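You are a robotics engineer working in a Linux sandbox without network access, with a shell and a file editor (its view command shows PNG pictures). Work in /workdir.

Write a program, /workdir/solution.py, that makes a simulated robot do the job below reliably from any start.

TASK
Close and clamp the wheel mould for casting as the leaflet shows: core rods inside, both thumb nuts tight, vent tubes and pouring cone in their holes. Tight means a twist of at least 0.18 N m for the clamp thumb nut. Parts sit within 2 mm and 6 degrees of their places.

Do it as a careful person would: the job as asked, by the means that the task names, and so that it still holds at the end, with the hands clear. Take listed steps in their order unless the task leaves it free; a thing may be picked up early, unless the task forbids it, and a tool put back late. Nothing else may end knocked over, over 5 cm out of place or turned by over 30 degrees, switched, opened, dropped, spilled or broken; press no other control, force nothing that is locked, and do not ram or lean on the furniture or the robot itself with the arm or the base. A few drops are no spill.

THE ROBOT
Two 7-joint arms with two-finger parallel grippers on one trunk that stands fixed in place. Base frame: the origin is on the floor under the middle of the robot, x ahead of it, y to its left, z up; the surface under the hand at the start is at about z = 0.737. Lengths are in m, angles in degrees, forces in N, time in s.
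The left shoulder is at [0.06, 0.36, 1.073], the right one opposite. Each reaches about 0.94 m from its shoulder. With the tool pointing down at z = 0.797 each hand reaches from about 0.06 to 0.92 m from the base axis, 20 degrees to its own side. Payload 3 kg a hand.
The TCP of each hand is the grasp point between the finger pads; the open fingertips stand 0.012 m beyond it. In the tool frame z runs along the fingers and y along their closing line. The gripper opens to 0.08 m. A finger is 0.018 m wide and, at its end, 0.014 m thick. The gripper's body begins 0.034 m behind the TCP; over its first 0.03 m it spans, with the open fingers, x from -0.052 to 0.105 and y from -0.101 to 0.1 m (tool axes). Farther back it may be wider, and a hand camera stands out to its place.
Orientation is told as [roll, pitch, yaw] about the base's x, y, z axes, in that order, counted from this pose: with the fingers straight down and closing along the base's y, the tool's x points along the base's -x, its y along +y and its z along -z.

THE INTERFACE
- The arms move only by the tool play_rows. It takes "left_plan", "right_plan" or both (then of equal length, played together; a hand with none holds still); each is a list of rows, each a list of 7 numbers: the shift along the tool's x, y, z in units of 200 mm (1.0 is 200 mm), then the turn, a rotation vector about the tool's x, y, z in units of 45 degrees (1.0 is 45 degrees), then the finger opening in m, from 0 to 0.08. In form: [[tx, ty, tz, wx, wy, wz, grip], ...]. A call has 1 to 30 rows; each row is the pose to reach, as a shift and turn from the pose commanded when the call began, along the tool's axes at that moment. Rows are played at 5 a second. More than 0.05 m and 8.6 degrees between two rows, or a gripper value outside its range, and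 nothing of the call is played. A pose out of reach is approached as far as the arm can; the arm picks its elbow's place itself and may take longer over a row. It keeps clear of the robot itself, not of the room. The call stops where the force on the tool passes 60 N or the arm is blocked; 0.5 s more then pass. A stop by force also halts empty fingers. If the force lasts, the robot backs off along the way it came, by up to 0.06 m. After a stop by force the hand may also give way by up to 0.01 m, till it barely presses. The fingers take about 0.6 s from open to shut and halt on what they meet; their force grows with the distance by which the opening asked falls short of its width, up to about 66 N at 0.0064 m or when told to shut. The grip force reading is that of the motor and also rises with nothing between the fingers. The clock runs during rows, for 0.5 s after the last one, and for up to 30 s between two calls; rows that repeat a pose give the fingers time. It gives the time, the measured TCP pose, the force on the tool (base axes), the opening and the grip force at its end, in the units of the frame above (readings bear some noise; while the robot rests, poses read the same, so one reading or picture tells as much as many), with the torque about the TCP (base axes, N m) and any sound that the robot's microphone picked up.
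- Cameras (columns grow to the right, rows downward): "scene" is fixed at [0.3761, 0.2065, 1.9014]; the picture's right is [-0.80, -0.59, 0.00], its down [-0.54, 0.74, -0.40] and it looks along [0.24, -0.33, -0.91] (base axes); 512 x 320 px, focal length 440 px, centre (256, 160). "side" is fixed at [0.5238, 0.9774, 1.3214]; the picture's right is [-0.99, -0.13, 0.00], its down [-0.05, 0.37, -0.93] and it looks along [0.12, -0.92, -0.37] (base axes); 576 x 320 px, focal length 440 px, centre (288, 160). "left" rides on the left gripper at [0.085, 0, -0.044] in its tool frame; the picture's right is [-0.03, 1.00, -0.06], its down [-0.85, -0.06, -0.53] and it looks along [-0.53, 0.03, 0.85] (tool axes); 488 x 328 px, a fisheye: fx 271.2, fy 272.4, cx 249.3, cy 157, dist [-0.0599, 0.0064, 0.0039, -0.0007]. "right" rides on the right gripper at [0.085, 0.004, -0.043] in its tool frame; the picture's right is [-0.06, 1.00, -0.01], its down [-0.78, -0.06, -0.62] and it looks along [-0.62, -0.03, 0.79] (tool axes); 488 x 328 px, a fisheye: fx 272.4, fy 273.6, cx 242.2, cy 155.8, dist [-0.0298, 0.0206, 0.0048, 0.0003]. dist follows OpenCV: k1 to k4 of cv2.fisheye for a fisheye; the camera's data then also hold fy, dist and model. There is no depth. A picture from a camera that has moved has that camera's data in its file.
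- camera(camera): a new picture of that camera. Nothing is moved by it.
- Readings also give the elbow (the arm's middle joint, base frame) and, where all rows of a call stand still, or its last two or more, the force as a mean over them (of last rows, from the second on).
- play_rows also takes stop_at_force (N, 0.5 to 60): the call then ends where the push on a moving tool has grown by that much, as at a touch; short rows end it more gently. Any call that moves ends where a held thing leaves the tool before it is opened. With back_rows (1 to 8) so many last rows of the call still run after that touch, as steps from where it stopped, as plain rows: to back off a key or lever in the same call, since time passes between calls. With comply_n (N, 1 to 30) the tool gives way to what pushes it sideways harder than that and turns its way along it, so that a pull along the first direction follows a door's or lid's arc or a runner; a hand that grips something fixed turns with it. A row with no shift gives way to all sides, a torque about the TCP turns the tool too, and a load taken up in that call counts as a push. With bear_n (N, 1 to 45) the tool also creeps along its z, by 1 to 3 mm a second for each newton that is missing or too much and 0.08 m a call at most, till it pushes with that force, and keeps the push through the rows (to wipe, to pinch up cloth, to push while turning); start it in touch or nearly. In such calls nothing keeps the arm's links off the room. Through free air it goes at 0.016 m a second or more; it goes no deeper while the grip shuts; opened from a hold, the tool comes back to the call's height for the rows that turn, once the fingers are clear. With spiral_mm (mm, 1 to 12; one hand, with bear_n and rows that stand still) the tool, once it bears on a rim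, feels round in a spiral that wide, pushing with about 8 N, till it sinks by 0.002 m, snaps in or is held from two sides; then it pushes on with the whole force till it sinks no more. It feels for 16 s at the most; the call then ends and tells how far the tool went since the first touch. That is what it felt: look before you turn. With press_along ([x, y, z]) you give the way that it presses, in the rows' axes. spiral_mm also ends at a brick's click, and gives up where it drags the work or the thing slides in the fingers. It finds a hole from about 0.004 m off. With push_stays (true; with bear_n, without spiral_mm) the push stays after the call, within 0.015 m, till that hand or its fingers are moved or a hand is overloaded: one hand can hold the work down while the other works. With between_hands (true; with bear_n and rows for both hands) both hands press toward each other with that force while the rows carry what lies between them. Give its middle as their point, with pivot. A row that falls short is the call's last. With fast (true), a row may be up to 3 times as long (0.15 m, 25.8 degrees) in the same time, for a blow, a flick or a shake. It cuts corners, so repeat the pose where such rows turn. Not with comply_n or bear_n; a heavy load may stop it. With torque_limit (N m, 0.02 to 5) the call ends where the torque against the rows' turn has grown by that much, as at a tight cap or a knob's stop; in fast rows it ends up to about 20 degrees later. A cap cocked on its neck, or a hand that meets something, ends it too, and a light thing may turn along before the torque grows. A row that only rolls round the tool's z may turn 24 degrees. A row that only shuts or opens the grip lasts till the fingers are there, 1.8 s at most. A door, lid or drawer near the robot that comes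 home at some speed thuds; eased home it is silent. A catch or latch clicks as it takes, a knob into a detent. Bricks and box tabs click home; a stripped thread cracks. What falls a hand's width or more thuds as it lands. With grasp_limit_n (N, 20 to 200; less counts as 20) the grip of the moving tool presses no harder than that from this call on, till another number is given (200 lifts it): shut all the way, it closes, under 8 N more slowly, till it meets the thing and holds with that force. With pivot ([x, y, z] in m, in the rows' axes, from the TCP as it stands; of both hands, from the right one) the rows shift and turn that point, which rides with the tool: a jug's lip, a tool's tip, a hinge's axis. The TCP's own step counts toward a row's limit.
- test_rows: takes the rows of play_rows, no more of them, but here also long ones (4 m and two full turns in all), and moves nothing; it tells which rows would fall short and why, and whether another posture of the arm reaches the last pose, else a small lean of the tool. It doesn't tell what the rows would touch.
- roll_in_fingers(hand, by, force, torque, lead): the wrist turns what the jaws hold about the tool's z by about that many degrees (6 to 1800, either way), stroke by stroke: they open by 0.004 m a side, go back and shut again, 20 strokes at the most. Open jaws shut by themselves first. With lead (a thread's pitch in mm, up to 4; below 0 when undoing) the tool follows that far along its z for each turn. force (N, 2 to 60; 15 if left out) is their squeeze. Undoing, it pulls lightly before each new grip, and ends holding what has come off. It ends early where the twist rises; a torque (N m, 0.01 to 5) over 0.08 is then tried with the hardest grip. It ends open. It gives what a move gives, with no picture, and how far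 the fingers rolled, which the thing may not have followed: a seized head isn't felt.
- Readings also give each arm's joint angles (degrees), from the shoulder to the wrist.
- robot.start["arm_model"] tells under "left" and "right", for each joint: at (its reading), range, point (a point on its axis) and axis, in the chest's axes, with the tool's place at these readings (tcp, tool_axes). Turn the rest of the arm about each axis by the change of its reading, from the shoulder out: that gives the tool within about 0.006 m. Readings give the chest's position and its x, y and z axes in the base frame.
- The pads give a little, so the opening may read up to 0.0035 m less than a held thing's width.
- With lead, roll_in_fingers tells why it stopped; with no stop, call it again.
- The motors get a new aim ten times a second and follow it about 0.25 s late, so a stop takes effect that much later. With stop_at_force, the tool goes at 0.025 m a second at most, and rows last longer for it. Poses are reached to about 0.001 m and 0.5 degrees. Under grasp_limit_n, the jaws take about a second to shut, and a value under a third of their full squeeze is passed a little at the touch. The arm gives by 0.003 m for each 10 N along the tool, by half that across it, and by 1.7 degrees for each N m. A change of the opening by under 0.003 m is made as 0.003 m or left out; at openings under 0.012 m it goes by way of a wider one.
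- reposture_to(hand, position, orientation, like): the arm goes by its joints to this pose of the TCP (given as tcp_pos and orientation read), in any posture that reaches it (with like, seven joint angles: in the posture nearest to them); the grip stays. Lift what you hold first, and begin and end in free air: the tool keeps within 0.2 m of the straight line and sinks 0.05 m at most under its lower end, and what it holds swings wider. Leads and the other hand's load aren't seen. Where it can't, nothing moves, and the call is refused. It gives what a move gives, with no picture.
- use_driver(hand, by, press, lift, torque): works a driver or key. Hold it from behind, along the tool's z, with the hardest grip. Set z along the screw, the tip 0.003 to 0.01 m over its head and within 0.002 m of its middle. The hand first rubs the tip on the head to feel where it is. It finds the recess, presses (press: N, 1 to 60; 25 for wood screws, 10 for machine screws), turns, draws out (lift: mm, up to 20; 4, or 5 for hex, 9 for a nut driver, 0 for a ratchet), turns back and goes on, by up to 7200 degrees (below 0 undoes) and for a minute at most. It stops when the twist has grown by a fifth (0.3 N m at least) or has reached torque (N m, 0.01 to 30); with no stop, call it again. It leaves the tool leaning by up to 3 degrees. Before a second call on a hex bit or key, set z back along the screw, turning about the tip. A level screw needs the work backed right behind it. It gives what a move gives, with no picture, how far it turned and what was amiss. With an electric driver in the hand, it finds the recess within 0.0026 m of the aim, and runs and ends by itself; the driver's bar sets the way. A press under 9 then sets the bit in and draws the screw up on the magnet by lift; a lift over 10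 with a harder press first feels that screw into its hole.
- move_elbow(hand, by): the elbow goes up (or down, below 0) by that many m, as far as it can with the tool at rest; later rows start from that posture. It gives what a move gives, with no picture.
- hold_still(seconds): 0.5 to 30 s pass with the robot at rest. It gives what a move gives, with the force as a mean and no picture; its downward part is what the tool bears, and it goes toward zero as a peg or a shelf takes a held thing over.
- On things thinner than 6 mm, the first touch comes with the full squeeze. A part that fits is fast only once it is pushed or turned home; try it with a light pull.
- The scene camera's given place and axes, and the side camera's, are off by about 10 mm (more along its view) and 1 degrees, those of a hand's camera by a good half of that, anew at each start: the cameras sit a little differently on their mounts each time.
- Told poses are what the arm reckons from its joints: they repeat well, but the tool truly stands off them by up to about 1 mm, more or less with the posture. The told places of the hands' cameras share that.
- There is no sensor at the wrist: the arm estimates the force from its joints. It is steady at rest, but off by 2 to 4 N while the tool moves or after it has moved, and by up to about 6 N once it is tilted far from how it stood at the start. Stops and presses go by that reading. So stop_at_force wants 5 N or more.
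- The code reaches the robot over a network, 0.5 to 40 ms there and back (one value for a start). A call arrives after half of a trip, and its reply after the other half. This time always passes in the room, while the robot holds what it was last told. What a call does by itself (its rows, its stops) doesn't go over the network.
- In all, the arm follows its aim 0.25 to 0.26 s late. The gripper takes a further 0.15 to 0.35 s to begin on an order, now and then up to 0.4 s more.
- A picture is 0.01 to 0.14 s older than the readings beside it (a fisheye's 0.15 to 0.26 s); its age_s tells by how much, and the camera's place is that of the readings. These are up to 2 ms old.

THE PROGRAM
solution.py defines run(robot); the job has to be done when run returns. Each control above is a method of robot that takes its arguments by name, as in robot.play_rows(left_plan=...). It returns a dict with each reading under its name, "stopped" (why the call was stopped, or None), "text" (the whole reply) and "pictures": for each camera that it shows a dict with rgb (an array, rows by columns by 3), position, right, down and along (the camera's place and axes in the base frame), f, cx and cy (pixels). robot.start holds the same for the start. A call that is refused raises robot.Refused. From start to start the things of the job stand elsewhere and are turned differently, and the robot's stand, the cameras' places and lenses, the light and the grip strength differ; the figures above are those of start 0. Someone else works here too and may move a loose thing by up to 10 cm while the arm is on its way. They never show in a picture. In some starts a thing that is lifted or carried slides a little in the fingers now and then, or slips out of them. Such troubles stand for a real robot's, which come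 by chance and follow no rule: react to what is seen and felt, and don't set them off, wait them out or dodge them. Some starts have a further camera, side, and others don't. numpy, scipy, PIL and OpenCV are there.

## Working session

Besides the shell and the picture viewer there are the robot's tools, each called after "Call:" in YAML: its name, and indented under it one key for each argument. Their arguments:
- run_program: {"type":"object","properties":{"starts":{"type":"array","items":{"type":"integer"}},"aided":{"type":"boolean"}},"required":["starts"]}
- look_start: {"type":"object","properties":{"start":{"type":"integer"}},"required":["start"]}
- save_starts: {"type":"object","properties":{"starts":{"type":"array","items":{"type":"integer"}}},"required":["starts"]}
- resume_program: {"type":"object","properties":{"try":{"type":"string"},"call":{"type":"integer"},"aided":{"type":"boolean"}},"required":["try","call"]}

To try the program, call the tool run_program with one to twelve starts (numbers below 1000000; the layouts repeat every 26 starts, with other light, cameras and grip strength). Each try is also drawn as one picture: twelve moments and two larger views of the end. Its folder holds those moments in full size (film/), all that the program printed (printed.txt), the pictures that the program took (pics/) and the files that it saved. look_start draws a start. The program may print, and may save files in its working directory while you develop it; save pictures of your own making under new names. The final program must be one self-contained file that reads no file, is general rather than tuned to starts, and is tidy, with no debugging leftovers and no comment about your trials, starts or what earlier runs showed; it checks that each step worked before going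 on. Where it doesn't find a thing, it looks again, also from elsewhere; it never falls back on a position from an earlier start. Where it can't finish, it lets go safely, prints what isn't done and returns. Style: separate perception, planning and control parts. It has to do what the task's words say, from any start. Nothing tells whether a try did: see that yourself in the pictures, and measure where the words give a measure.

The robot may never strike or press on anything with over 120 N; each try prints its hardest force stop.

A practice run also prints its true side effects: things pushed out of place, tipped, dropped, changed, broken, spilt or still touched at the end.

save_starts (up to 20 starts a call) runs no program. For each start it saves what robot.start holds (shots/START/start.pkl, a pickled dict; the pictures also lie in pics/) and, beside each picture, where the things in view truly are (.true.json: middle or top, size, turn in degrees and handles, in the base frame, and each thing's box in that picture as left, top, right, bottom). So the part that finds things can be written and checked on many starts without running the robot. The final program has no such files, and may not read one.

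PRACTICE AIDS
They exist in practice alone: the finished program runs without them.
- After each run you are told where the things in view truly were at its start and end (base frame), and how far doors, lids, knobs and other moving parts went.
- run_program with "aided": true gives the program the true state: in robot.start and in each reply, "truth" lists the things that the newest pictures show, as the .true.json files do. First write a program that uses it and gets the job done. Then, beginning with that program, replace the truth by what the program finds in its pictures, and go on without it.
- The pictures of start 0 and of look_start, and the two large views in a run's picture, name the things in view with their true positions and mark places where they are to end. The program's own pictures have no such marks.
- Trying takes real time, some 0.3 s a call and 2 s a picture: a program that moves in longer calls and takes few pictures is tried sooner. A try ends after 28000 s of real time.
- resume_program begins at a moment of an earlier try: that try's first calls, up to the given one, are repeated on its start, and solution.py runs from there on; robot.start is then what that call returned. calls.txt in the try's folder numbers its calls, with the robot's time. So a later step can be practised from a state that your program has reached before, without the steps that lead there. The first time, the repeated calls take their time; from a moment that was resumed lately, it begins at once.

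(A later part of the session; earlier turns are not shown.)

```bash
cd /workdir && sed -n 1,420p src/60_job.py
```

```text
# ======================================================================================================
# The job
# ======================================================================================================

# A step of the leaflet: the part, the part that takes it, the place of its foot there, and the level where it enters.
Step = namedtuple("Step", "shape host seat entry")
CLOSING = [Step(PINK_HALF, BED, (0, 0, BED_FLOOR), FENCE_TOP),
           *[Step(ROD, PINK_HALF, (*sign * CORE[:2], CORE_FLOOR), HUB_HEIGHT) for sign in BOTH],
           Step(BLUE_HALF, PINK_HALF, (0, 0, HALF_HEIGHT), CORE_FLOOR + ROD.height),
           Step(PLATE, BED, (0, 0, BED_FLOOR + 2 * HALF_HEIGHT), STUD_TOP),
           *[Step(NUT, BED, (*sign * STUD[:2], STUD_TOP - 1), STUD_TOP) for sign in BOTH]]
VENTING = [*[Step(TUBE, BLUE_HALF, (*sign * VENT[:2], VENT_FLOOR), HALF_HEIGHT + PLATE_HEIGHT) for sign in BOTH],
           Step(CONE, BLUE_HALF, (0, 0, VENT_FLOOR), HALF_HEIGHT + PLATE_HEIGHT)]

# Rounds of views for each hand: how far ahead of the mat's middle, how far out, and turned how far outward.
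ROUNDS = (((-0.08, 0.08, 0), (0.08, 0.06, -90), (0.05, 0.27, -90), (-0.08, 0.27, 0)),
          ((-0.19, 0.05, -20), (0.02, 0.02, -160), (0.0, 0.17, 45), (-0.04, 0.24, -140), (-0.17, 0.33, 20)),
          ((-0.13, 0.0, -70), (0.04, 0.0, -30), (0.08, 0.15, -150), (-0.13, 0.17, 50), (-0.02, 0.38, -60)))
TABLE_HEIGHT = 0.737
TIGHT = 0.18
TAKER_YAW = 90


class Job:
    """The tasks in their order. After a setback the hands are freed and everything is looked at again."""

    SETBACKS_A_TASK = 7

    def __init__(self, robot):
        self.robot, readings = robot, dict(robot.start)
        self.scene = Scene(Mat(upright((0.65, 0, TABLE_HEIGHT + 0.008)), 0.15, 0.35))
        self.hands = {side: Hand(robot, side, readings, self.scene) for side in ("left", "right")}
        self.reaches = {side: hand.reach for side, hand in self.hands.items()}
        self.other_rounds = itertools.cycle(ROUNDS[1:])
        self.placed, self.done = {}, set()
        self.tasks = {(self.free_hands,): "free the hands", (self.find_work,): "find the clamp bed",
                      (self.survey,): "find the parts"}
        for step in CLOSING + VENTING:
            self.tasks[self.fit_part, step] = f"fit the {step.shape.name}"
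            if step.shape is NUT:
                self.tasks[self.run_down, step] = "run the thumb nut down"
            if step is CLOSING[-1]:
                self.tasks[(self.clamp,)] = "tighten both thumb nuts"
        self.tasks[(self.inspect,)] = "check the finished mould"

    def use(self, side):
        """One hand, with the other out of its way."""
        for hand in self.hands.values():
            if hand.side != side:
                hand.park()
        return self.hands[side]

    def sides_by_distance(self, point):
        return sorted(self.hands, key=lambda side: np.linalg.norm(point - self.reaches[side].shoulder))

    def free_hands(self):
        """Lift the hands clear, and put down what one of them still holds."""
        for hand in sorted(self.hands.values(), key=lambda each: bool(each.load)):
            if hand.load:
                self.use(hand.side).set_down(plan_put_down(hand.load, hand.grip, hand.reach, self.scene))
            elif hand.grip:
                hand.let_go()

    def find_work(self):
        """Find the mat and the bed, and calibrate both hands on the bed so that they agree there."""
        scene, picture = self.scene, self.robot.camera(camera="scene")["pictures"]["scene"]
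        views = [View(picture, Mount(told_pose(picture)), np.eye(4))] + [hand.look() for hand in self.hands.values()]
        scene.mould, mat = [], find_mat(views, scene.mat.pose)
        scene.mat = mat or scene.mat
        for side, aside in (("left", 0.0), ("right", -0.12), ("left", 0.12)):
            view = self.use(side).view_from(tool_pose(transform(scene.mat.pose, (-0.07, aside, 0.18)), 0))
            bed = mat and find_bed(view, mat)
            if bed:
                break
        else:
            raise Setback("the clamp bed is not to be seen")
        scene.mould, (near, far) = [bed], self.sides_by_distance(bed.origin)
        self.use(near).calibrate(bed, 0.03)
        scene.mat = mat._replace(pose=at_height(mat.pose, bed.origin[2]))
        second, twin = self.use(far), bed.at(bed.pose)
        second.calibrate(twin, 1e-5)
        second.offset = bed.origin - twin.origin
        second.aim = shifted(second.aim, second.offset)

    def survey(self):
        """Look over the whole mat for the mould and the loose parts, and from elsewhere if something is missing."""
        scene, views = self.scene, []
        wanted = Counter(step.shape for step in CLOSING + VENTING if step not in self.placed) + Counter(FIXTURES)
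        for poses in (ROUNDS[0], None):
            for side, (ahead, out, yaw) in itertools.product(self.hands, poses or next(self.other_rounds)):
                outward = self.reaches[side].outward
                pose = scene.mat.pose @ tool_pose((ahead, out * outward, 0.176), yaw * outward)
                views.append(self.use(side).view_from(pose))
            scene.mat = find_mat(views, scene.mat.pose) or scene.mat
            mould_seen = find_mould(scene.mould, views, scene.mat)
            if mould_seen:
                found = Finder(views, scene.mat, scene.bed.size, scene.mould).find_all(wanted)
                scene.fixtures = [part for part in found if part.shape in FIXTURES]
                scene.loose = [part for part in found if part not in scene.fixtures]
                note('survey', len(found), wanted.total(), *[(p.shape.name[-4:], err(p)) for p in scene.loose])
                if len(found) == wanted.total():
                    return
        if not mould_seen:
            raise Setback("the mould is not to be seen")

    def fetch(self, step):
        """Take a step's part in a grip that suits its seat. Tells the hand and the seat's pose."""
        scene = self.scene
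        host = scene.fitted(step.host)[0]
        for _ in range(6):
            parts = [part for part in scene.loose if part.shape is step.shape]
            if not parts:
                raise Setback(f"the {step.shape.name} is not to be seen")
            kind, move = plan_step(parts, scene.seat(step), self.reaches, scene)
            note('=====', step.shape.name, move.part.shape.name, kind, move.side, round(move.cost, 1), 'handover' if move.pickup else self.reaches[move.side].angles(move.start @ move.grip.hold).round(), self.reaches[move.side].angles(move.goal @ move.grip.hold).round())
            hand, seat = self.use(move.side), inverse(host.pose) @ move.goal
            if kind == "drag":
                hand.drag(move)
                self.survey()
                continue
            if kind == "fit":
                hand.measure_mould(move.goal @ move.grip.hold)
            if move.pickup:
                self.use(move.pickup.side).take(move.pickup)
                hand.take_over(self.hands[move.pickup.side], move.grip)
            else:
                hand.take(move)
            if kind == "fit":
                return hand, host.pose @ seat
            hand.set_down(move.goal)
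        raise Setback(f"the {step.shape.name} cannot be taken")

    def accept(self, step, part, views):
        """Count a part to the mould if the views show it in its seat. Tells whether they do."""
        if is_there(part, views, self.scene.mould):
            self.scene.mould.append(part)
            self.placed[step], self.scene.mishaps = part, 0
        return step in self.placed

    def strike_out(self, step):
        """Take back a step whose part is found missing."""
        self.scene.mould.remove(self.placed.pop(step))
        self.done -= {(self.fit_part, step), (self.run_down, step)}
        raise Setback(f"the {step.shape.name} is not in its place")

    def fit_part(self, step):
        """Put a part into its seat, unless it has got there already, and see that it is there."""
        scene = self.scene
        part = Part(step.shape, scene.seat(step), scene.bed.size)
        for loose in scene.loose:
            if loose.shape is step.shape and np.linalg.norm(loose.middle - part.middle) < 3 * MM:
                hand = self.use(self.sides_by_distance(part.origin)[0])
                if self.accept(step, part, hand.measure_mould(tool_pose(part.origin, 0))):
                    scene.loose.remove(loose)
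                    return
        hand, part.pose = self.fetch(step)
        hand.insert(part.pose, (step.entry - step.seat[2]) * part.size)
        if step.shape is NUT:
            hand.screw(part, 720)
            part.pose = at_height(part.pose, (hand.pose @ hand.load.pose)[2, 3])
        hand.let_go()
        views = [hand.view_from(hand.aim)]
        fit([*scene.mould, part], views, [*scene.things(), part], spread(5, 0.1, 0.02, 4), 14, (8, 5, 3, 2, 2))
        if not self.accept(step, part, views):
            raise Setback(f"the {step.shape.name} is not in its place")

    def run_down(self, step):
        """Run a nut down to just over the plate."""
        scene, nut = self.scene, self.placed[step]
        hand = self.use("left" if nut.origin[1] > scene.bed.origin[1] else "right")
        nut.pose = upright(nut.origin, hand.reach.easy_yaw(nut.origin))
        grip = grip_on(nut, 0, MARGINS[0])
        for _ in range(3):
            views = hand.measure_mould(nut.pose @ grip.hold)
            nut.pose = at_height(frame(nut.pose[:3, :3], scene.seat(step)[:3, 3]), nut.origin[2])
            share = fit([nut], views, scene.things(), spread(FIXED, 3, FIXED, FIXED), 8)
            play = nut.origin[2] - scene.fitted(PLATE)[0].to_base(PLATE_HEIGHT * UP)[2]
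            note('  nut over plate', round(share, 2), round(play / MM, 2), err(nut), true_of(nut)['foot_top_z'])
            if share < 0.35:
                self.strike_out(step)
            if play < 1.3 * MM:
                return
            hand.straddle(nut, grip)
            hand.screw(nut, (play - 0.6 * MM) / hand.THREAD_LEAD)
            nut.pose = at_height(nut.pose, (hand.pose @ inverse(grip.hold))[2, 3])
            hand.let_go()
        raise Setback("a thumb nut does not run down")

    def clamp(self):
        """Tighten the nuts by turns, each while the other hand holds the far end of the plate."""
        scene = self.scene
        plate = scene.fitted(PLATE)[0]
        for side, other_side in (("right", "left"), ("left", "right"), ("right", "left")):
            worker, helper = self.hands[side], self.use(other_side)
            nut = max(scene.fitted(NUT), key=lambda part: part.origin[1] * worker.reach.outward)
            plate.pose = max(guises(PLATE, plate.pose), key=lambda pose: pose[:3, 0] @ (nut.origin - plate.origin))
            helper.measure_mould(tool_pose(plate.origin, bearing(plate.pose[:3, 0])))
            helper.straddle(plate, grip_on(plate, 30, 2 * MARGINS[0], -68))
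            helper.close_on(plate, 40)
            nut.pose = upright(nut.origin, bearing(-plate.pose[:3, 0]) + 30)
            note('===== tighten', side, err(nut), round(helper.gap / MM, 1))
            worker.straddle(nut, grip_on(nut, 0, MARGINS[0]))
            worker.tighten(nut, TIGHT)
            worker.let_go()
            worker.park()
            helper.let_go()

    def inspect(self):
        """See that the tubes and the cone still stand in their holes."""
        bed = self.scene.bed
        views = self.use(self.sides_by_distance(bed.origin)[0]).measure_mould(tool_pose(bed.origin - (0.02, 0, 0), 0))
        for step in VENTING:
            if not is_there(self.placed[step], views, self.scene.mould):
                self.strike_out(step)

    def pending(self):
        return [task for task in self.tasks if task not in self.done]

    def attempt(self, action, *arguments):
        """Do something, and tell whether it worked."""
        try:
            action(*arguments)
        except (Setback, self.robot.Refused) as setback:
            print(f"Setback: {setback}.")
            note('SETBACK', setback)
            self.scene.mishaps += isinstance(setback, Mishap)
            return False
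        return True

    def work(self):
        """Do the tasks, till all are done or one has failed too often."""
        setbacks = Counter()
        while self.pending() and max(setbacks.values(), default=0) < self.SETBACKS_A_TASK:
            task = self.pending()[0]
            if self.attempt(*task):
                self.done.add(task)
            else:
                setbacks[task] += 1
                self.done -= {(self.free_hands,), (self.survey,)}

    def withdraw(self):
        """Let go of everything and take both hands away."""
        if any(self.attempt(self.free_hands) for _ in range(3)):
            self.done.add((self.free_hands,))
        for hand in self.hands.values():
            self.attempt(hand.park)


def run(robot):
    job = Job(robot)
    try:
        job.work()
    finally:
        job.withdraw()
    left = [job.tasks[task] for task in job.pending()]
    print(f"Not done: {', '.join(left)}." if left else "The mould is closed and clamped, with its tubes and cone in.")
```

```bash
cd /workdir && cat src/40_plan.py src/35_scene.py
```

```text
# ======================================================================================================
# Planning: what an arm reaches, what a hand would touch, and how to take each part
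# ======================================================================================================

def tool_pose(origin, yaw, lean=0.0):
    """The tool with its camera looking toward `yaw` and its fingers leaning that way by `lean`."""
    return frame(rotation(yaw * UP) @ rotation([0, -lean, 0]) @ FINGERS_DOWN, origin)


class Reach:
    """The limits of one arm: how far it stretches and how far its wrist turns."""

    def __init__(self, start, side):
        model = start["arm_model"][side]
        points, along = np.array(model["point"]), np.array(model["tool_axes"][2])
        self.outward = 1 if side == "left" else -1
        self.shoulder = np.array(start["chest position"]) + points[0] @ np.array(start["chest axes"])
        self.length = np.linalg.norm(points[3] - points[0]) + np.linalg.norm(points[4] - points[3])
        hand = np.array(model["tcp"]) - points[4]
        self.hand_length, self.wrist_offset = hand @ along, np.linalg.norm(np.cross(hand, along))

    def spare(self, pose):
        """How much farther the arm could stretch at a pose."""
        along, ray = pose[:3, 2], pose[:3, 3] - self.shoulder
        wrist = ray - self.hand_length * along - self.wrist_offset * unit(ray - (ray @ along) * along)
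        return self.length - np.linalg.norm(wrist)

    def easy_yaw(self, point):
        """The yaw in the middle of the wrist's range: somewhat inward from looking away from the shoulder."""
        return bearing(point - self.shoulder) - 40 * self.outward

    def angles(self, pose):
        """A pose's tilt about the base's x and y, and its yaw as the wrist would reach it."""
        tilt, middle = swing(UP, -pose[:3, 2]), self.easy_yaw(pose[:3, 3])
        yaw = bearing(-(rotation(-tilt) @ pose[:3, 0]))
        return np.array([tilt[0], tilt[1], middle + wrapped(yaw - middle)])

    @staticmethod
    def axes(angles):
        return rotation([angles[0], angles[1], 0]) @ rotation(angles[2] * UP) @ FINGERS_DOWN

    def wrist_turn(self, pose):
        """How far the hand is turned anticlockwise from the middle of the wrist's range."""
        return self.angles(pose)[2] - self.easy_yaw(pose[:3, 3])

    def allows(self, pose):
        across = self.outward * (self.shoulder[1] - pose[1, 3])
        return self.spare(pose) > 0.008 and abs(self.wrist_turn(pose)) < 122 and across < pose[0, 3] + 0.03

    def nearest(self, pose):
        """A pose, drawn toward the shoulder as far as it takes to reach it."""
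        while self.spare(pose) < 0.01:
            pose = shifted(pose, 0.005 * unit((self.shoulder - pose[:3, 3]) * [1, 1, 0]))
        return pose


HAND_BODY = [Block((-30, -102, -120), (30, 102, -35)), Block((-54, -20, -120), (0, 20, -44)),
             Block((70, -20, -100), (100, 20, -44)), Block((30, -20, -110), (116, 20, -58)),
             Block((-60, -60, -260), (60, 60, -110))]
HAND_CORNERS = np.vstack([block.skin(1000) for block in HAND_BODY]) * MM

# How far down a standing part the fingertips may reach, and where a lying one is taken, in millimetres from its foot.
FINGERTIP_LEVEL = {PINK_HALF: 7.5, BLUE_HALF: 4.0, PLATE: 1.7, NUT: 3.0, ROD: 18.0, TUBE: 37.0, CONE: 33.0}
SIDE_GRIP_LEVEL = {ROD: 1.0, TUBE: 14.0, CONE: 8.5}
PITCHES = (0, 7, -7, 14, -14, 20, -20, 25, -25, 28, -28, 31, -31, 35, -35, 40, -40)
MARGINS = (12 * MM, 6 * MM)

# A grip: the tool's pose and its way out in the part's frame, the width gripped, and the fingers' opening round it.
Grip = namedtuple("Grip", "hold way_out width opening")
# One hand's move of a part from one pose to another. A part that lies is picked up by the other hand first.
Move = namedtuple("Move", "cost side part grip start goal pickup", defaults=[None] * 6)
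NO_MOVE = Move(np.inf)


def cheapest(moves):
    return min([NO_MOVE, *moves], key=lambda move: move.cost)


def guises(shape, pose):
    """The poses in which a part looks just the same."""
    return [pose @ upright((0, 0, 0), yaw) for yaw in range(0, 360, 8 if shape.round else 180)]


def grip_on(part, pitch, margin, along=0.0):
    """A grip from above that closes along the part's y and leans about it."""
    fingertip = (12 * np.cos(np.radians(pitch)) + 9 * abs(np.sin(np.radians(pitch)))) * MM
    place = np.array([along, 0, FINGERTIP_LEVEL[part.shape]]) * part.size + fingertip * UP
    width = 2 * part.shape.half_width * part.size
    return Grip(tool_pose(place, 0, pitch), UP, width, width + margin)


def side_grip(part, margin):
    """A grip on the lower end of a rod, a tube or the cone's stem, with the fingertips just past its axis."""
    width = 2 * (STEM_RADIUS if part.shape is CONE else part.shape.half_width) * part.size
    hold = tool_pose((-11.7 * MM, 0, SIDE_GRIP_LEVEL[part.shape] * part.size), 0, 90)
    return Grip(hold, -hold[:3, 2], width, width + margin)


def is_side_grip(grip):
    return grip.way_out[2] < 0.5


def clearance(tool, opening, obstacles):
    """The least room between the hand and the obstacles' points on a straight way down to a pose."""
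    obstacles = obstacles[np.linalg.norm((obstacles - tool[:3, 3])[:, :2], axis=1) < 0.22]
    local = transform(inverse(tool), np.vstack([obstacles - rise * UP for rise in (0, 0.02, 0.05)])) / MM
    local = local[(local[:, 2] < 25) & (np.abs(local[:, :2]) < 130).all(1)]
    return min(block.distance(local).min(initial=99) for block in HAND_BODY + finger_blocks(opening + 2 * MM)) * MM


def pose_cost(reach, tool, opening, around):
    """How awkward a pose is for an arm; infinite where it is out of reach or the hand has no room."""
    if not (reach.allows(tool) and reach.allows(shifted(tool, 0.1 * UP))) or tool[2, 2] > -0.6:
        return np.inf
    fingertips = transform(tool, [(x * 9 * MM, y * (opening / 2 + 14 * MM), 12 * MM) for x in BOTH for y in BOTH])
    if fingertips[:, 2].min() < around.floor - 0.5 * MM:
        return np.inf
    room = min(clearance(tool, opening, around.points), transform(tool, HAND_CORNERS)[:, 2].min() - around.floor)
    if room < around.leeway:
        return np.inf
    from_straight = reach.wrist_turn(tool) - 25 * reach.outward
    return 4 * MM / min(room, 12 * MM) + (from_straight / 100) ** 2 + 0.01 / min(reach.spare(tool), 0.2)


def easiest(poses, reach, grip, around):
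    """Of some poses of a part, the one that suits an arm and a grip best, with its cost."""
    costs = [pose_cost(reach, pose @ grip.hold, grip.opening, around) for pose in poses]
    return (min(costs), poses[np.argmin(costs)]) if poses else (np.inf, None)


def plan_carry(part, goals, reaches, around, pitches):
    """The best arm and grip from above to take a part to one of the goals."""
    best, starts = NO_MOVE, guises(part.shape, part.pose)
    offsets = (0.0,) if part.shape.round else (0.0, 15.0, -15.0, 30.0, -30.0)
    for margin, along, pitch, (side, reach) in itertools.product(MARGINS, offsets, pitches, reaches.items()):
        grip, ends = grip_on(part, pitch, margin, along), []
        cost = abs(pitch) / 5 + abs(along) / 6 + 2 * MARGINS.index(margin)
        for choices in (starts, goals):
            if cost < best.cost:
                more, pose = easiest(choices, reach, grip, around)
                cost, ends = cost + more, [*ends, pose]
        best = cheapest([best, Move(cost, side, part, grip, *ends)])
    return best


def plan_hand_over(part, goals, reaches, around):
    """The best way for one hand to pick up a lying part, and for the other to take it on to one of the goals."""
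    moves, grip = [], grip_on(part, 0, MARGINS[0])
    for giver, taker in itertools.permutations(reaches):
        onward, goal = easiest(goals, reaches[taker], grip, around)
        for sign, margin in itertools.product(BOTH if part.shape.slender else (1,), MARGINS):
            axis, first = sign * part.pose[:3, 2], side_grip(part, margin)
            across = unit(np.cross(UP, axis))
            start = frame(np.column_stack([np.cross(across, axis), across, axis]),
                          part.middle - part.shape.height / 2 * part.size * axis)
            cost = onward + easiest([start], reaches[giver], first, around)[0] + 2 * MARGINS.index(margin)
            moves.append(Move(cost, taker, part, grip, None, goal, Move(cost, giver, part, first, start)))
    return cheapest(moves)


def plan_move(part, goals, reaches, around, pitches=PITCHES):
    goals = [pose for goal in goals for pose in guises(part.shape, goal)]
    if part.shape in SIDE_GRIP_LEVEL and tilt_of(part.pose) > 42:
        return plan_hand_over(part, goals, reaches, around)
    return plan_carry(part, goals, reaches, around, pitches)


def plan_drag(part, reaches, around):
    """How to slide a part toward more room with the shut fingers on its top. This also tips a nut off its rim."""
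    skin = part.skin()
    walls = KDTree(around.points[around.points[:, 2] > skin[:, 2].min() + 2 * MM])
    ways = [heading(yaw) for yaw in range(0, 360, 15)]
    if part.shape is NUT and not part.stands:
        ways = [heading(bearing(sign * part.pose[:3, 2])) for sign in BOTH]
    way = max(ways, key=lambda way: sum(np.sqrt(walls.query(skin + far * MM * way)[0].min()) for far in (5, 10, 15, 20)))
    top = upright(skin[skin[:, 2] > skin[:, 2].max() - MM].mean(0))
    moves = []
    for (side, reach), off, yaw in itertools.product(reaches.items(), (0, 4, 7), range(0, 360, 15)):
        tool = top @ tool_pose(off * MM * way + 12 * MM * UP, yaw)
        grip = Grip(inverse(part.pose) @ tool, part.pose[2, :3], 0.0, 0.0)
        moves.append(Move(pose_cost(reach, tool, 0, around) + off / 4, side, part, grip, part.pose,
                          shifted(part.pose, 0.02 * way)))
    return cheapest(moves)


def free_spots(part, scene):
    """Poses on the near half of the mat in which a part can be put down, those next to the bed first."""
    mat = scene.mat
    spots = grid(mat.pose @ upright((-0.35 * mat.half_depth, 0, 0)), 0.065, mat.half_length - 0.07, 0.03).reshape(-1, 3)
    room = KDTree(scene.around(part).points[:, :2]).query(spots[:, :2])[0]
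    room = np.minimum(room - part.shape.half_length * part.size, 0.05)
    order = np.argsort(np.linalg.norm(spots - scene.bed.origin, axis=1) - 5 * room)
    return [frame(mat.pose[:3, :3], spot) for spot in spots[order][room[order] > 0.012][:16]]


def plan_put_down(load, grip, reach, scene):
    """Where a hand can get rid of its load. What is held from the side is laid flat."""
    lie = frame(rotation([0, 90 * is_side_grip(grip), 0]), (0, 0, 0)) @ upright(-grip.hold[2, 3] * is_side_grip(grip) * UP)
    for spot in free_spots(load, scene):
        poses = [shifted(pose @ lie, 3 * MM * UP) for pose in guises(load.shape, spot)]
        cost, pose = easiest(poses, reach, grip, scene.around())
        if cost < np.inf:
            return pose
    raise Setback(f"there is no room to put the {load.shape.name} down")


def plan_step(parts, goal, reaches, scene):
    """The next move toward getting one of some like parts to a goal, and its kind: fit, aside or drag.

    A part that lies in the goal's way comes first. Where no grip serves both ends, the part is put down on a free
    spot, or else a neighbour is, or else it is dragged clear.
    """
    def direct(part, *ignored):
        return plan_move(part, [goal], reaches, scene.around(part, *ignored), (0,) if part.shape is NUT else PITCHES)

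    def aside(part, spots, *ignored):
        return plan_move(part, spots, reaches, scene.around(part, *ignored))

    def choices():
        yield "fit", cheapest(map(direct, parts))
        for part in parts:
            stages = (spot for spot in free_spots(part, scene) if direct(part.at(spot), part).side)
            stages = list(itertools.islice(stages, 4))
            yield "aside", aside(part, stages)
            for other in scene.loose:
                if 0 < np.linalg.norm(other.origin - part.origin) < 0.16 and aside(part, stages, other).side:
                    spots = free_spots(other, scene)
                    spots = [spot for spot in spots if np.linalg.norm(spot[:3, 3] - part.origin) > 0.16]
                    yield "aside", aside(other, spots[:4])
        yield "drag", cheapest(plan_drag(part, reaches, scene.around(part)) for part in parts)

    parts = [part for part in parts if np.linalg.norm((part.middle - goal[:3, 3])[:2]) < 0.05] or parts
    for kind, move in choices():
        if move.side:
            return kind, move
    raise Setback(f"there is no room to take the {parts[0].shape.name}")


# What a hand has to keep clear of: points on things, the level under them, and the least room to leave.
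Surroundings = namedtuple("Surroundings", "points floor leeway")


class Scene:
    """What is known of the work place. The mould is the bed with all that has been put on it."""

    def __init__(self, mat):
        self.mat = mat
        self.mould, self.loose, self.fixtures = [], [], []
        self.mishaps = 0

    @property
    def bed(self):
        return self.mould[0]

    @property
    def floor(self):
        return self.mat.pose[2, 3]

    def fitted(self, shape):
        return [part for part in self.mould if part.shape is shape]

    def seat(self, step):
        host = self.fitted(step.host)[0]
        return host.pose @ upright(np.multiply(step.seat, host.size))

    def things(self, *but):
        return [thing for thing in self.mould + self.loose + self.fixtures if thing not in but]

    def top(self):
        return max((thing.skin()[:, 2].max() for thing in self.things()), default=self.floor + 0.12)

    def around(self, *parts):
        """All but some parts, and the leaflet, which stands along the mat's far edge and leans back.

        Each grip that came to nothing asks for more room next time.
        """
        foot = self.mat.pose @ frame(rotation([0, -60, 0]), (self.mat.half_depth + 0.012, 0, 0))
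        leaflet = grid(foot @ upright((0.15, 0, 0)), 0.15, 0.24, 0.0099).reshape(-1, 3)
        floor = min([self.floor] + [part.skin()[:, 2].min() for part in parts])
        return Surroundings(np.vstack([thing.skin() for thing in self.things(*parts)] + [leaflet]), floor,
                            (0.5 + 0.7 * self.mishaps) * MM)
```

```bash
cd /workdir && cat src/30_find.py
```

```text
def grid(pose, half_x, half_y, pitch):
    """Points in rows and columns on a level rectangle."""
    x, y = np.meshgrid(*(pitch * np.arange(-(half // pitch), half // pitch + 1) for half in (half_x, half_y)))
    return transform(pose, np.stack([x, y, 0 * x], -1))


def is_teal(image):
    red, green, blue = np.moveaxis(np.log(cv2.blur(image, (3, 3)) + 8), 2, 0)
    return (green - red > 0.12) & (np.abs(blue - green) < 0.3)


Mat = namedtuple("Mat", "pose half_depth half_length")


def find_mat(views, around):
    """The teal mat, looked for on the level of the pose `around`. Its x points away from the robot."""
    points = grid(around, 0.45, 0.7, 0.004)
    votes = np.zeros(points.shape[:2])
    for view in views:
        shown = view.shows(points.reshape(-1, 3)).reshape(votes.shape)
        votes += shown * (sample(is_teal(view.image).astype(np.float32), view.project(points)) - 0.4)
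    teal = cv2.morphologyEx((votes > 0).astype(np.uint8), cv2.MORPH_OPEN, np.ones((3, 3)))
    count, labels, stats, _ = cv2.connectedComponentsWithStats(cv2.dilate(teal, np.ones((3, 3))))
    if count < 2 or stats[1:, cv2.CC_STAT_AREA].max() < 3000:
        return None
    patch = points[(labels == 1 + stats[1:, cv2.CC_STAT_AREA].argmax()) & (teal > 0)]
    middle, sides, angle = cv2.minAreaRect(patch[:, :2].astype(np.float32))
    yaw = wrapped(angle + 90 * (sides[0] > sides[1]), 180)
    return Mat(upright((*middle, around[2, 3]), yaw), min(sides) / 2, max(sides) / 2)


# The mix of the logarithms of red, green and blue by which each kind of part stands out by about 1.
HUES = {BED: (3, -3, 0), BLUE_HALF: (0, -3, 3), PINK_HALF: (1.2, -2, 0.8), RACK: (0.8, 1, -1.8), STAND: (0.8, 1, -1.8),
        PLATE: (2.5, -1.5, 0), NUT: (1.5, -3, 0), CONE: (2, -0.5, 0), TUBE: (1.7, -2.4, 0.7), ROD: (-0.9, 4.1, -3.2)}
BORNE_OUT = 0.45


def hue_of(view, shape):
    return np.log(cv2.GaussianBlur(view.image, (0, 0), 0.8) + 8) @ np.float32(HUES[shape])


def sight_ranges(view, things):
    """For each pixel, how far the view reaches before it meets a finger or one of the things."""
    ranges = np.full(view.image.shape[:2], 0.55, np.float32)
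    clouds = [transform(view.tool, block.skin(1.0) * MM) for block in view.fingers] + [part.skin() for part in things]
    points = np.vstack(clouds)
    columns, rows = np.clip(view.project(points).round().astype(int), 0, np.array(ranges.shape[::-1]) - 1).T
    np.minimum.at(ranges, (rows, columns), np.linalg.norm(points - view.eye, axis=1))
    return np.pad(cv2.dilate(cv2.erode(ranges, np.ones((9, 9))), np.ones((7, 7)))[4:-4, 4:-4], 4)


def fit_freely(part, views, others):
    """Fit a part that may be tilted, and tell its support. One that turns out nearly upright is taken to stand."""
    share = fit([part], views, others, spread(4, 4, 12, 10), 0, (7, 5, 4, 3, 2, 2))
    if part.pose[2, 2] < 0 and part.shape is not CONE:
        part.pose = turned(part.pose, 180 * part.pose[:3, 0], part.middle)
    if tilt_of(part.pose) > (7 if part.shape.round else 1.8):
        return share
    part.pose = turned(part.pose, swing(part.pose[:3, 2], UP), part.middle)
    return fit([part], views, others, spread(2, 2, FIXED, FIXED if part.shape.round else 2), 0, (3, 2))


class Cells:
    """Points in rows and columns, and where each of some views has them."""

    def __init__(self, points, views):
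        self.points, rows = points, points.reshape(len(points), -1, 3)
        self.sights = [(view, view.project(rows).astype(np.float32), np.linalg.norm(rows - view.eye, axis=2).astype(np.float16))
                       for view in views]

    def mean(self, measure, known):
        """The mean of a measure over the views in which no known thing hides a point."""
        total, count = 0, 0
        for view, pixels, distance in self.sights:
            ranges = sight_ranges(view, known)
            values = measure(view, pixels, ranges)
            seen = (distance < sample(ranges, pixels, cv2.INTER_NEAREST)) & np.isfinite(values)
            total, count = total + np.where(seen, values, 0), count + seen
        return total / np.maximum(count + 0.5, min(len(self.sights), 3))


class Finder:
    """Finds parts on and round the mat in some views. What it finds is added to the known things."""

    BORDER = 0.11

    def __init__(self, views, mat, size, known):
        self.views, self.mat, self.size, self.known = views, mat, size, list(known)

    def plane(self, height, pitch):
        mat = self.mat
        return grid(shifted(mat.pose, height * UP), mat.half_depth + self.BORDER, mat.half_length + self.BORDER, pitch)

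    def space(self):
        pitch = 2.5 * MM
        return Cells(self.plane(0, pitch)[:, :, None] + np.arange(-0.008, 0.1, pitch)[:, None] * UP, self.views)

    def level_guesses(self, shape, height):
        """Upright parts, so high over the mat, whose top's rim lies on edges that the views agree on."""
        def slopes(view, pixels, _):
            slope = np.array(np.gradient(cv2.GaussianBlur(sample(hue_of(view, shape), pixels), (0, 0), 1))[::-1])
            return slope / (np.hypot(*slope) + 0.08)

        pitch, edges = 1.5 * MM, shape.edges(1e4 * UP, 1.0)
        edges = edges[edges[:, 2] == edges[0, 2]]
        uphill = edges[:, 6:9] * np.sign((edges[:, 9:] @ HUES[shape]).round(3))[:, None]
        rim = (edges[:, :3] - uphill * (shape is CONE)) * self.size
        cells = Cells(self.plane(height + rim[0, 2], pitch), self.views)
        field, scores = cells.mean(slopes, self.known).astype(np.float32), []
        turns = [rotation(yaw * UP) for yaw in range(0, 1 if shape.round else 180, 3)]
        middle = int(np.linalg.norm(rim[:, :2], axis=1).max() / pitch) + 2
        for turn in turns:
            columns, rows, _ = (turn @ rim.T / pitch + middle).round().astype(int)
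            kernel = np.zeros((2 * middle + 1, 2 * middle + 1, 3), np.float32)
            np.add.at(kernel, (rows, columns), uphill @ turn.T)
            scores.append(sum(cv2.filter2D(field[axis], -1, kernel[..., axis]) for axis in (0, 1)))
        best, choice = np.max(scores, axis=0), np.argmax(scores, axis=0)
        for _ in range(3):
            cell = np.unravel_index(best.argmax(), best.shape)
            best[np.linalg.norm(cells.points - cells.points[cell], axis=2) < shape.half_width * self.size] = -np.inf
            pose = frame(self.mat.pose[:3, :3] @ turns[choice[cell]], cells.points[cell] - rim[0, 2] * UP)
            yield Part(shape, pose, self.size)

    def standing(self, shape):
        """Parts that stand on the mat, with their support."""
        for part in self.level_guesses(shape, 0.0):
            yield fit([part], self.views, self.known, spread(3, 1, FIXED, FIXED if shape.round else 3)), part

    def raised(self, shape):
        """Parts that lie about level on something, or beside the mat, with their support."""
        for height in np.arange(-0.007, 0.066, 0.007):
            for part in self.level_guesses(shape, height):
                yield fit_freely(part, self.views, self.known), part

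    def likeness(self, shape, view, pixels, ranges):
        """How much pixels stand out as a part's would, from 0 to 1. Grey parts are told only against the mat."""
        hue, teal = hue_of(view, shape), is_teal(view.image).astype(np.float32) + 1e-4
        if shape.slender:
            hue = cv2.morphologyEx(hue, cv2.MORPH_TOPHAT, np.ones((13, 13)))
        else:
            hue -= cv2.blur(hue * teal, (201, 201)) / cv2.blur(teal, (201, 201))
        if shape in (PLATE, CONE):
            mat = view.project(grid(self.mat.pose, self.mat.half_depth, self.mat.half_length, 0.004).reshape(-1, 3))
            on_mat = cv2.fillConvexPoly(np.zeros_like(ranges), cv2.convexHull(mat.astype(np.int32)), 1)
            hue[cv2.erode(ranges * on_mat, np.ones((5, 5))) < ranges.max()] = np.nan
        return sample(np.clip(1.5 * hue - 0.45, 0, 1), pixels)

    def clumps(self, shape):
        """The groups of cells that the views agree on being of a part's colour, with how well they agree."""
        filling = self.space.mean(functools.partial(self.likeness, shape), self.known)
        filling = filling.reshape(self.space.points.shape[:3])
        peaks = ndimage.uniform_filter(filling, 2 if shape.slender else 7)
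        for _ in range(4):
            peak = np.unravel_index(peaks.argmax(), peaks.shape)
            if peaks[peak] < 0.25:
                return
            labels, _ = ndimage.label(np.maximum(filling, peaks) > (0.6 if shape.slender else 0.85) * peaks[peak])
            clump = labels == labels[peak]
            yield peaks[peak], self.space.points[clump]
            near = ndimage.maximum_filter(clump, 5)
            peaks[near], filling[near] = 0, 0

    def best_fit(self, shape, poses):
        """Of the parts fitted from some poses, the one with the most evidence, and its support."""
        parts = [Part(shape, pose, self.size) for pose in poses]
        tries = [(fit_freely(part, self.views, self.known), part) for part in parts]
        return max(tries, key=lambda pair: evidence([pair[1]], self.views, self.known))

    def anyhow(self, shape):
        """Parts in any pose, laid along clumps of their colour, with their support."""
        length = shape.height * self.size
        for agreement, clump in self.clumps(shape):
            middle, (thin, _, long) = clump.mean(0), np.linalg.eigh(np.cov(clump.T, bias=True))[1].T
            if shape.slender:
                along = (clump - middle) @ long
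                poses = [frame(rotation(swing(UP, long)), middle + foot * long)
                         for foot in (along.min() + MM, along.max() - MM - length, -length / 2)]
            elif shape.round:
                turns = [(0, 0, 0), (180, 0, 0)] + [75 * heading(yaw) for yaw in range(0, 360, 30)]
                foot = middle - (0.75 if shape is CONE else 0.5) * length * UP
                poses = [turned(upright(foot), turn, middle) for turn in turns]
            else:
                up = thin * np.sign(thin[2])
                poses = [frame(np.column_stack([long, np.cross(up, long), up]), middle - length / 2 * up)]
            share, part = self.best_fit(shape, poses)
            if share > 0.25 and not shape.slender:
                nudges = [np.zeros(3), *(4 * MM * part.pose[:3, :3].T), *(-4 * MM * part.pose[:3, :3].T)]
                share, part = self.best_fit(shape, [shifted(part.pose, nudge) for nudge in nudges])
            yield share * min(1, 0.4 + agreement), part

    def find(self, shape, count):
        """Up to so many parts of a shape: those that fit best and lie neither in one another nor in other things."""
        if shape.round:
            ways, solid, least, sure = [self.standing, self.anyhow][shape.slender:], [], 0.45, 0.68
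        else:
            ways, solid, least, sure = [self.standing, self.anyhow, self.raised], self.known, 0.55, 0.78
        seen, found = [], []
        for pair in (pair for way in ways[:1 if shape in FIXTURES else None] for pair in way(shape)):
            note('  guess', shape.name, pair[0], err(pair[1]))
            seen, found = sorted([*seen, pair], key=lambda each: -each[0]), []
            for share, part in seen:
                if share > least and not any(other.encloses(part) for other in solid + [each[1] for each in found]):
                    found.append((share, part))
            if len(found) >= count and found[count - 1][0] > sure:
                break
        parts = [self.grounded(part) for _, part in found[:count]]
        self.known += parts
        return parts

    def find_all(self, wanted):
        """As many parts of each shape as are wanted and can be found. The large ones come first: they hide others."""
        order = (BLUE_HALF, PINK_HALF, RACK, STAND, PLATE, NUT, CONE, TUBE, ROD)
        return [part for shape in order if wanted[shape] for part in self.find(shape, wanted[shape])]

    def grounded(self, part):
        """A slender part's height is seen poorly, so one that stands in the rack or near the mat is put there."""
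        if not part.shape.slender or tilt_of(part.pose) > 12:
            return part
        sunk = part.at(at_height(upright(part.middle), self.mat.pose[2, 3] + RACK_FLOOR * self.size))
        racked = any(thing.shape is RACK and thing.encloses(sunk) for thing in self.known)
        sunk.pose = sunk.pose if racked else at_height(sunk.pose, self.mat.pose[2, 3])
        if abs(part.origin[2] - sunk.origin[2]) > (15 if racked else 6) * MM:
            return part
        fit([sunk], self.views, self.known, spread(2, FIXED, FIXED, FIXED))
        return sunk


def find_bed(view, mat):
    """The empty bed in one view from above, or None. Its height follows from how large it looks."""
    levels = [mat._replace(pose=shifted(mat.pose, height * UP)) for height in np.linspace(-0.027, 0.027, 7)]
    share, bed = max((pair for level in levels for pair in Finder([view], level, 0.96 * MM, []).standing(BED)),
                     key=lambda pair: pair[0])
    note('bed', share, bed.origin / MM)
    return bed if share > BORNE_OUT else None


def find_mould(mould, views, mat):
    """Bring the bed and what is on it to where the views show them. Tells whether they were found."""
    def moved_to(bed):
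        move = min((bed @ upright((0, 0, 0), yaw) @ inverse(mould[0].pose) for yaw in (0, 180)),
                   key=lambda pose: -pose[0, 0])
        parts = [part.at(move @ part.pose) for part in mould]
        return fit(parts, views, parts, spread(5, 0.1, FIXED, 4), 10, (8, 5, 3, 2, 2)), parts

    share, parts = moved_to(mould[0].pose)
    if share < BORNE_OUT:
        beds = [bed for _, bed in Finder(views, mat, mould[0].size, []).standing(BED)]
        share, parts = max((moved_to(at_height(bed.pose, mat.pose[2, 3])) for bed in beds), key=lambda pair: pair[0])
    if share > BORNE_OUT:
        for part, seen in zip(mould, parts):
            part.pose = seen.pose
    return share > BORNE_OUT
```

```bash
cd /workdir && cat src/10_shapes.py
```

```text
"""Close and clamp the wheel mould as its leaflet shows.

The order is: pink half, core rods, blue half, pressure plate, thumb nuts, vent tubes, pouring cone.
The file has five parts: shapes, perception, planning, control and the job.
Lengths are in metres and angles in degrees, except in the parts' shapes, which are in millimetres.
"""
import functools
import itertools
from collections import Counter, namedtuple

import cv2
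import numpy as np
from numpy.linalg import inv as inverse
from scipy import ndimage
from scipy.spatial import KDTree
from scipy.spatial.transform import Rotation

# ======================================================================================================
# Shapes: frames, and what the parts look like
# ======================================================================================================

MM = 0.001
UP = np.array([0.0, 0.0, 1.0])
FINGERS_DOWN = np.diag([-1.0, 1.0, -1.0])


class Setback(Exception):
    """A step did not work out, but may be tried again."""


class Mishap(Setback):
    """A grip came to nothing."""


def unit(vector):
    return np.asarray(vector, float) / np.maximum(np.linalg.norm(vector, axis=-1, keepdims=True), 1e-12)


def rotation(vector):
    return Rotation.from_rotvec(vector, degrees=True).as_matrix()


def rotation_vector(matrix):
    return Rotation.from_matrix(matrix).as_rotvec(degrees=True)


def frame(axes, origin):
    pose = np.eye(4)
    pose[:3, :3], pose[:3, 3] = axes, origin
    return pose


def upright(origin, yaw=0.0):
    return frame(rotation(yaw * UP), origin)


def transform(pose, points):
    return np.asarray(points) @ pose[:3, :3].T + pose[:3, 3]


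def shifted(pose, shift):
    return frame(pose[:3, :3], pose[:3, 3] + shift)


def at_height(pose, z):
    return shifted(pose, (z - pose[2, 3]) * UP)


def turned(pose, vector, pivot):
    turn = rotation(vector)
    return frame(turn @ pose[:3, :3], pivot + turn @ (pose[:3, 3] - pivot))


def bearing(vector):
    return np.degrees(np.arctan2(vector[1], vector[0]))


def heading(yaw):
    return np.array([np.cos(np.radians(yaw)), np.sin(np.radians(yaw)), 0.0])


def wrapped(angle, period=360.0):
    return (angle + period / 2) % period - period / 2


def swing(start, end):
    """The smallest turn that takes one direction into another."""
    axis = np.cross(start, end)
    return unit(axis) * np.degrees(np.arctan2(np.linalg.norm(axis), np.dot(start, end)))


def tilt_of(pose):
    return np.linalg.norm(swing(UP, pose[:3, 2]))


# How the colour changes from outside an outline to inside it. A crease may go either way.
CREASE = np.zeros(3)
DARK, PALE, GREY = unit([-1, -1, -1]), unit([1, 0, 0]), unit([1, -0.4, -0.3])
PINK, BLUE, RED = unit([1, -1, 0]), unit([-0.3, -0.7, 1]), unit([0.5, -1, 0])
BLACK, BRASS, WOOD = unit([0, -1, -1]), unit([0.3, 0, -1]), unit([1, 0, -1])


def edge_table(point, tangent, inward, tint):
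    """Edge samples, one a row: place, direction, way into the surface, colour change."""
    return np.hstack(np.broadcast_arrays(point, tangent, inward, tint))


def straight_edge(start, end, inward, tint, step):
    count = max(2, int(np.linalg.norm(end - start) / step))
    share = np.linspace(0, 1, count + 2)[1:-1, None]
    return edge_table(start + share * (end - start), unit(end - start), inward, tint)


def spokes(radius, step):
    angle = np.linspace(0, 2 * np.pi, max(12, int(2 * np.pi * radius / step)), endpoint=False)
    return np.column_stack([np.cos(angle), np.sin(angle), np.zeros_like(angle)])


def slab_passage(start, run, low, high):
    """Where rays enter and leave the space between two planes."""
    run = np.where(np.abs(run) < 1e-9, 1e-9, run)
    first, second = (low - start) / run, (high - start) / run
    return np.minimum(first, second), np.maximum(first, second)


class Block:
    """A box. Of a shiny one only the top's outline counts, as its sides mirror the mat."""

    def __init__(self, low, high, tint=None, shiny=False):
        self.low, self.high = np.array(low, float), np.array(high, float)
        self.tint, self.shiny = tint, shiny

    def edges(self, eye, step):
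        if self.tint is None:
            return
        middle, half = (self.low + self.high) / 2, (self.high - self.low) / 2
        normals = [sign * np.eye(3)[axis] for axis in (2, 1, 0) for sign in (1, -1)]
        faces = [(normal, normal @ (eye - middle - normal * half) > 0) for normal in normals]
        for (first, first_seen), (second, second_seen) in itertools.combinations(faces, 2):
            if first @ second or not (first_seen or second_seen) or (self.shiny and first[2] < 1):
                continue
            centre, run = middle + (first + second) * half, (1 - np.abs(first + second)) * half
            tint = CREASE if first_seen and second_seen and not self.shiny else self.tint
            yield straight_edge(centre - run, centre + run, -second if first_seen else -first, tint, step)

    def blocks(self, eye, points, grow):
        enter, leave = slab_passage(eye, points - eye, self.low - grow, self.high + grow)
        return np.minimum(leave.min(1), 1) > np.maximum(enter.max(1), 0)

    def distance(self, points):
        beyond = np.maximum(self.low - points, points - self.high)
        return np.linalg.norm(np.maximum(beyond, 0), axis=1) + np.minimum(beyond.max(1), 0)

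    def skin(self, step):
        ticks = [np.linspace(low, high, int((high - low) / step) + 2) for low, high in zip(self.low, self.high)]
        points = np.stack(np.meshgrid(*ticks), -1).reshape(-1, 3)
        return points[self.distance(points) > -1e-6]


class Post:
    """A cylinder along z."""

    def __init__(self, x, y, bottom, top, radius, tint=None):
        self.foot, self.head = np.array([x, y, bottom], float), np.array([x, y, top], float)
        self.radius, self.tint = radius, tint

    def edges(self, eye, step):
        if self.tint is None:
            return
        away = (eye - self.foot)[:2]
        if np.linalg.norm(away) > self.radius:
            for sign in (1, -1):
                out = heading(bearing(away) + sign * np.degrees(np.arccos(self.radius / np.linalg.norm(away))))
                yield straight_edge(self.foot + self.radius * out, self.head + self.radius * out, -out,
                                    self.tint, step)
        out = spokes(self.radius, step)
        for centre, normal in ((self.head, UP), (self.foot, -UP)):
            rim = centre + self.radius * out
            wall_seen = ((eye - rim) * out).sum(1) > 0
            if normal @ (eye - centre) > 0:
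                yield edge_table(rim, np.cross(UP, out), -out, np.where(wall_seen[:, None], CREASE, self.tint))
            else:
                yield edge_table(rim, np.cross(UP, out), -normal, self.tint)[wall_seen]

    def blocks(self, eye, points, grow):
        run, away = points - eye, (eye - self.foot)[:2]
        enter, leave = slab_passage(eye[2], run[:, 2], self.foot[2] - grow, self.head[2] + grow)
        square, mixed = (run[:, :2] ** 2).sum(1) + 1e-9, run[:, :2] @ away
        root = np.sqrt(np.maximum(mixed ** 2 - square * (away @ away - (self.radius + grow) ** 2), 0))
        enter, leave = np.maximum(enter, (-mixed - root) / square), np.minimum(leave, (root - mixed) / square)
        return np.minimum(leave, 1) > np.maximum(enter, 0)

    def skin(self, step):
        levels = np.linspace(self.foot, self.head, int((self.head - self.foot)[2] / step) + 2)
        return np.vstack([(levels[:, None] + self.radius * spokes(self.radius, step)).reshape(-1, 3), self.head])


class Hole:
    """The rim of a round hole in a level face."""

    def __init__(self, x, y, z, radius):
        self.centre, self.radius = np.array([x, y, z], float), radius

    def edges(self, eye, step):
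        if eye[2] > self.centre[2]:
            out = spokes(self.radius, 0.7 * step)
            yield edge_table(self.centre + self.radius * out, np.cross(UP, out), -out, DARK)


class Funnel:
    """The two slanted outlines of a cone that widens upward from its apex."""

    def __init__(self, apex, slope, bottom, top):
        self.apex, self.slope, self.rises = apex * UP, slope, np.array([bottom, top]) - apex

    def edges(self, eye, step):
        away = eye - self.apex
        cosine = self.slope * away[2] / (np.linalg.norm(away[:2]) + 1e-9)
        for sign in BOTH if abs(cosine) < 1 else ():
            out = heading(bearing(away) + sign * np.degrees(np.arccos(cosine)))
            yield straight_edge(*(self.apex + rise * (UP + self.slope * out) for rise in self.rises), -out, PALE, step)


class Wall:
    """The outer (facing 1) or inner (facing -1) wall of the bed's dark fence."""

    def __init__(self, half_length, half_width, bottom, top, facing):
        self.half, self.bottom, self.top, self.facing = np.array([half_length, half_width, 0]), bottom, top, facing

    def edges(self, eye, step):
        for side in map(heading, (0, 90, 180, 270)):
            centre, run, normal = side * self.half, np.cross(UP, side) * self.half, side * self.facing
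            z, inward = (self.bottom, UP) if normal @ (eye - centre) > 0 else (self.top, -normal)
            yield straight_edge(centre - run + z * UP, centre + run + z * UP, inward, DARK, step)


def slab(half_length, half_width, height, tint, shiny=False):
    return Block((-half_length, -half_width, 0), (half_length, half_width, height), tint, shiny)


class Shape:
    """A kind of part at full size, with its origin in the middle of its foot and x along its length."""

    def __init__(self, name, solids, marks=()):
        self.name, self.solids, self.marks = name, list(solids), list(marks)
        self.round = isinstance(self.solids[0], Post)
        self.skin = np.vstack([solid.skin(4.0) for solid in self.solids])
        self.half_length, self.half_width, self.height = self.skin.max(0)
        self.slender = bool(self.half_length < 5)

    def edges(self, eye, step):
        return np.vstack([table for item in self.solids + self.marks for table in item.edges(eye, step)])


BOTH = (1, -1)
BED_FLOOR, FENCE_TOP, STUD_TOP, RACK_FLOOR = 10.5, 15.3, 61.0, 2.0
HALF_HEIGHT, HUB_HEIGHT, CORE_FLOOR, VENT_FLOOR, PLATE_HEIGHT, STEM_RADIUS = 18.0, 12.4, 2.8, 8.3, 8.0, 3.95
STUD, CORE, VENT = np.array([66.0, 0, 0]), np.array([24.0, 0, 0]), np.array([27.0, 11.0, 0])

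BED = Shape("clamp bed",
            [slab(84, 41.2, BED_FLOOR, PALE, shiny=True)]
            + [Block((x - 3.2, -34, 0), (x + 3.2, 34, FENCE_TOP)) for x in (53.7, -53.7)]
            + [Block((-57, y - 3.2, 0), (57, y + 3.2, FENCE_TOP)) for y in (30.7, -30.7)]
            + [Post(*(sign * STUD[:2]), BED_FLOOR, STUD_TOP, 2.95) for sign in BOTH],
            [Wall(56.95, 33.95, BED_FLOOR, FENCE_TOP, 1), Wall(50.5, 27.5, BED_FLOOR, FENCE_TOP, -1)])
PINK_HALF = Shape("pink mould half",
                  [slab(50, 27, HALF_HEIGHT, PINK)],
                  [Hole(*(sign * CORE[:2]), z, radius) for sign in BOTH
                   for z, radius in ((HALF_HEIGHT, 15.75), (HUB_HEIGHT, 3.25))])
BLUE_HALF = Shape("blue mould half",
                  [slab(50, 27, HALF_HEIGHT, BLUE)],
                  [Hole(0, 0, HALF_HEIGHT, 4.25)] + [Hole(*(sign * VENT[:2]), HALF_HEIGHT, 2.75) for sign in BOTH])
PLATE = Shape("pressure plate",
              [slab(78, 24, PLATE_HEIGHT, PALE, shiny=True)],
              [Hole(0, 0, PLATE_HEIGHT, 5.25)]
              + [Hole(*(sign * place[:2]), PLATE_HEIGHT, radius) for sign in BOTH
                 for place, radius in ((VENT, 3.65), (STUD, 3.2))])
NUT = Shape("thumb nut", [Post(0, 0, 0, 14, 12.9, BLACK)], [Hole(0, 0, 14, 3.1)])
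ROD = Shape("core rod", [Post(0, 0, 0, 30, 2.92, BRASS)])
TUBE = Shape("vent tube", [Post(0, 0, 0, 55, 2.42, RED)], [Hole(0, 0, 55, 1.5)])
CONE = Shape("pouring cone",
             [Post(0, 0, 36, 46, 17, PALE), Post(0, 0, 0, 20, STEM_RADIUS, GREY)]
             + [Post(0, 0, z, 36, 4 + (z - 19) * 13 / 17) for z in (20, 23, 26, 29, 32, 34)],
             [Hole(0, 0, 46, 15.5), Funnel(13.8, 13 / 17, 20, 36)])
RACK = Shape("wooden rack", [slab(87, 15, 12, WOOD)])
STAND = Shape("wooden stand", [slab(20, 20, 16, WOOD)], [Hole(0, 0, 16, 4.6)])
RUBBER, FIXTURES = (PINK_HALF, BLUE_HALF), (RACK, STAND)
```

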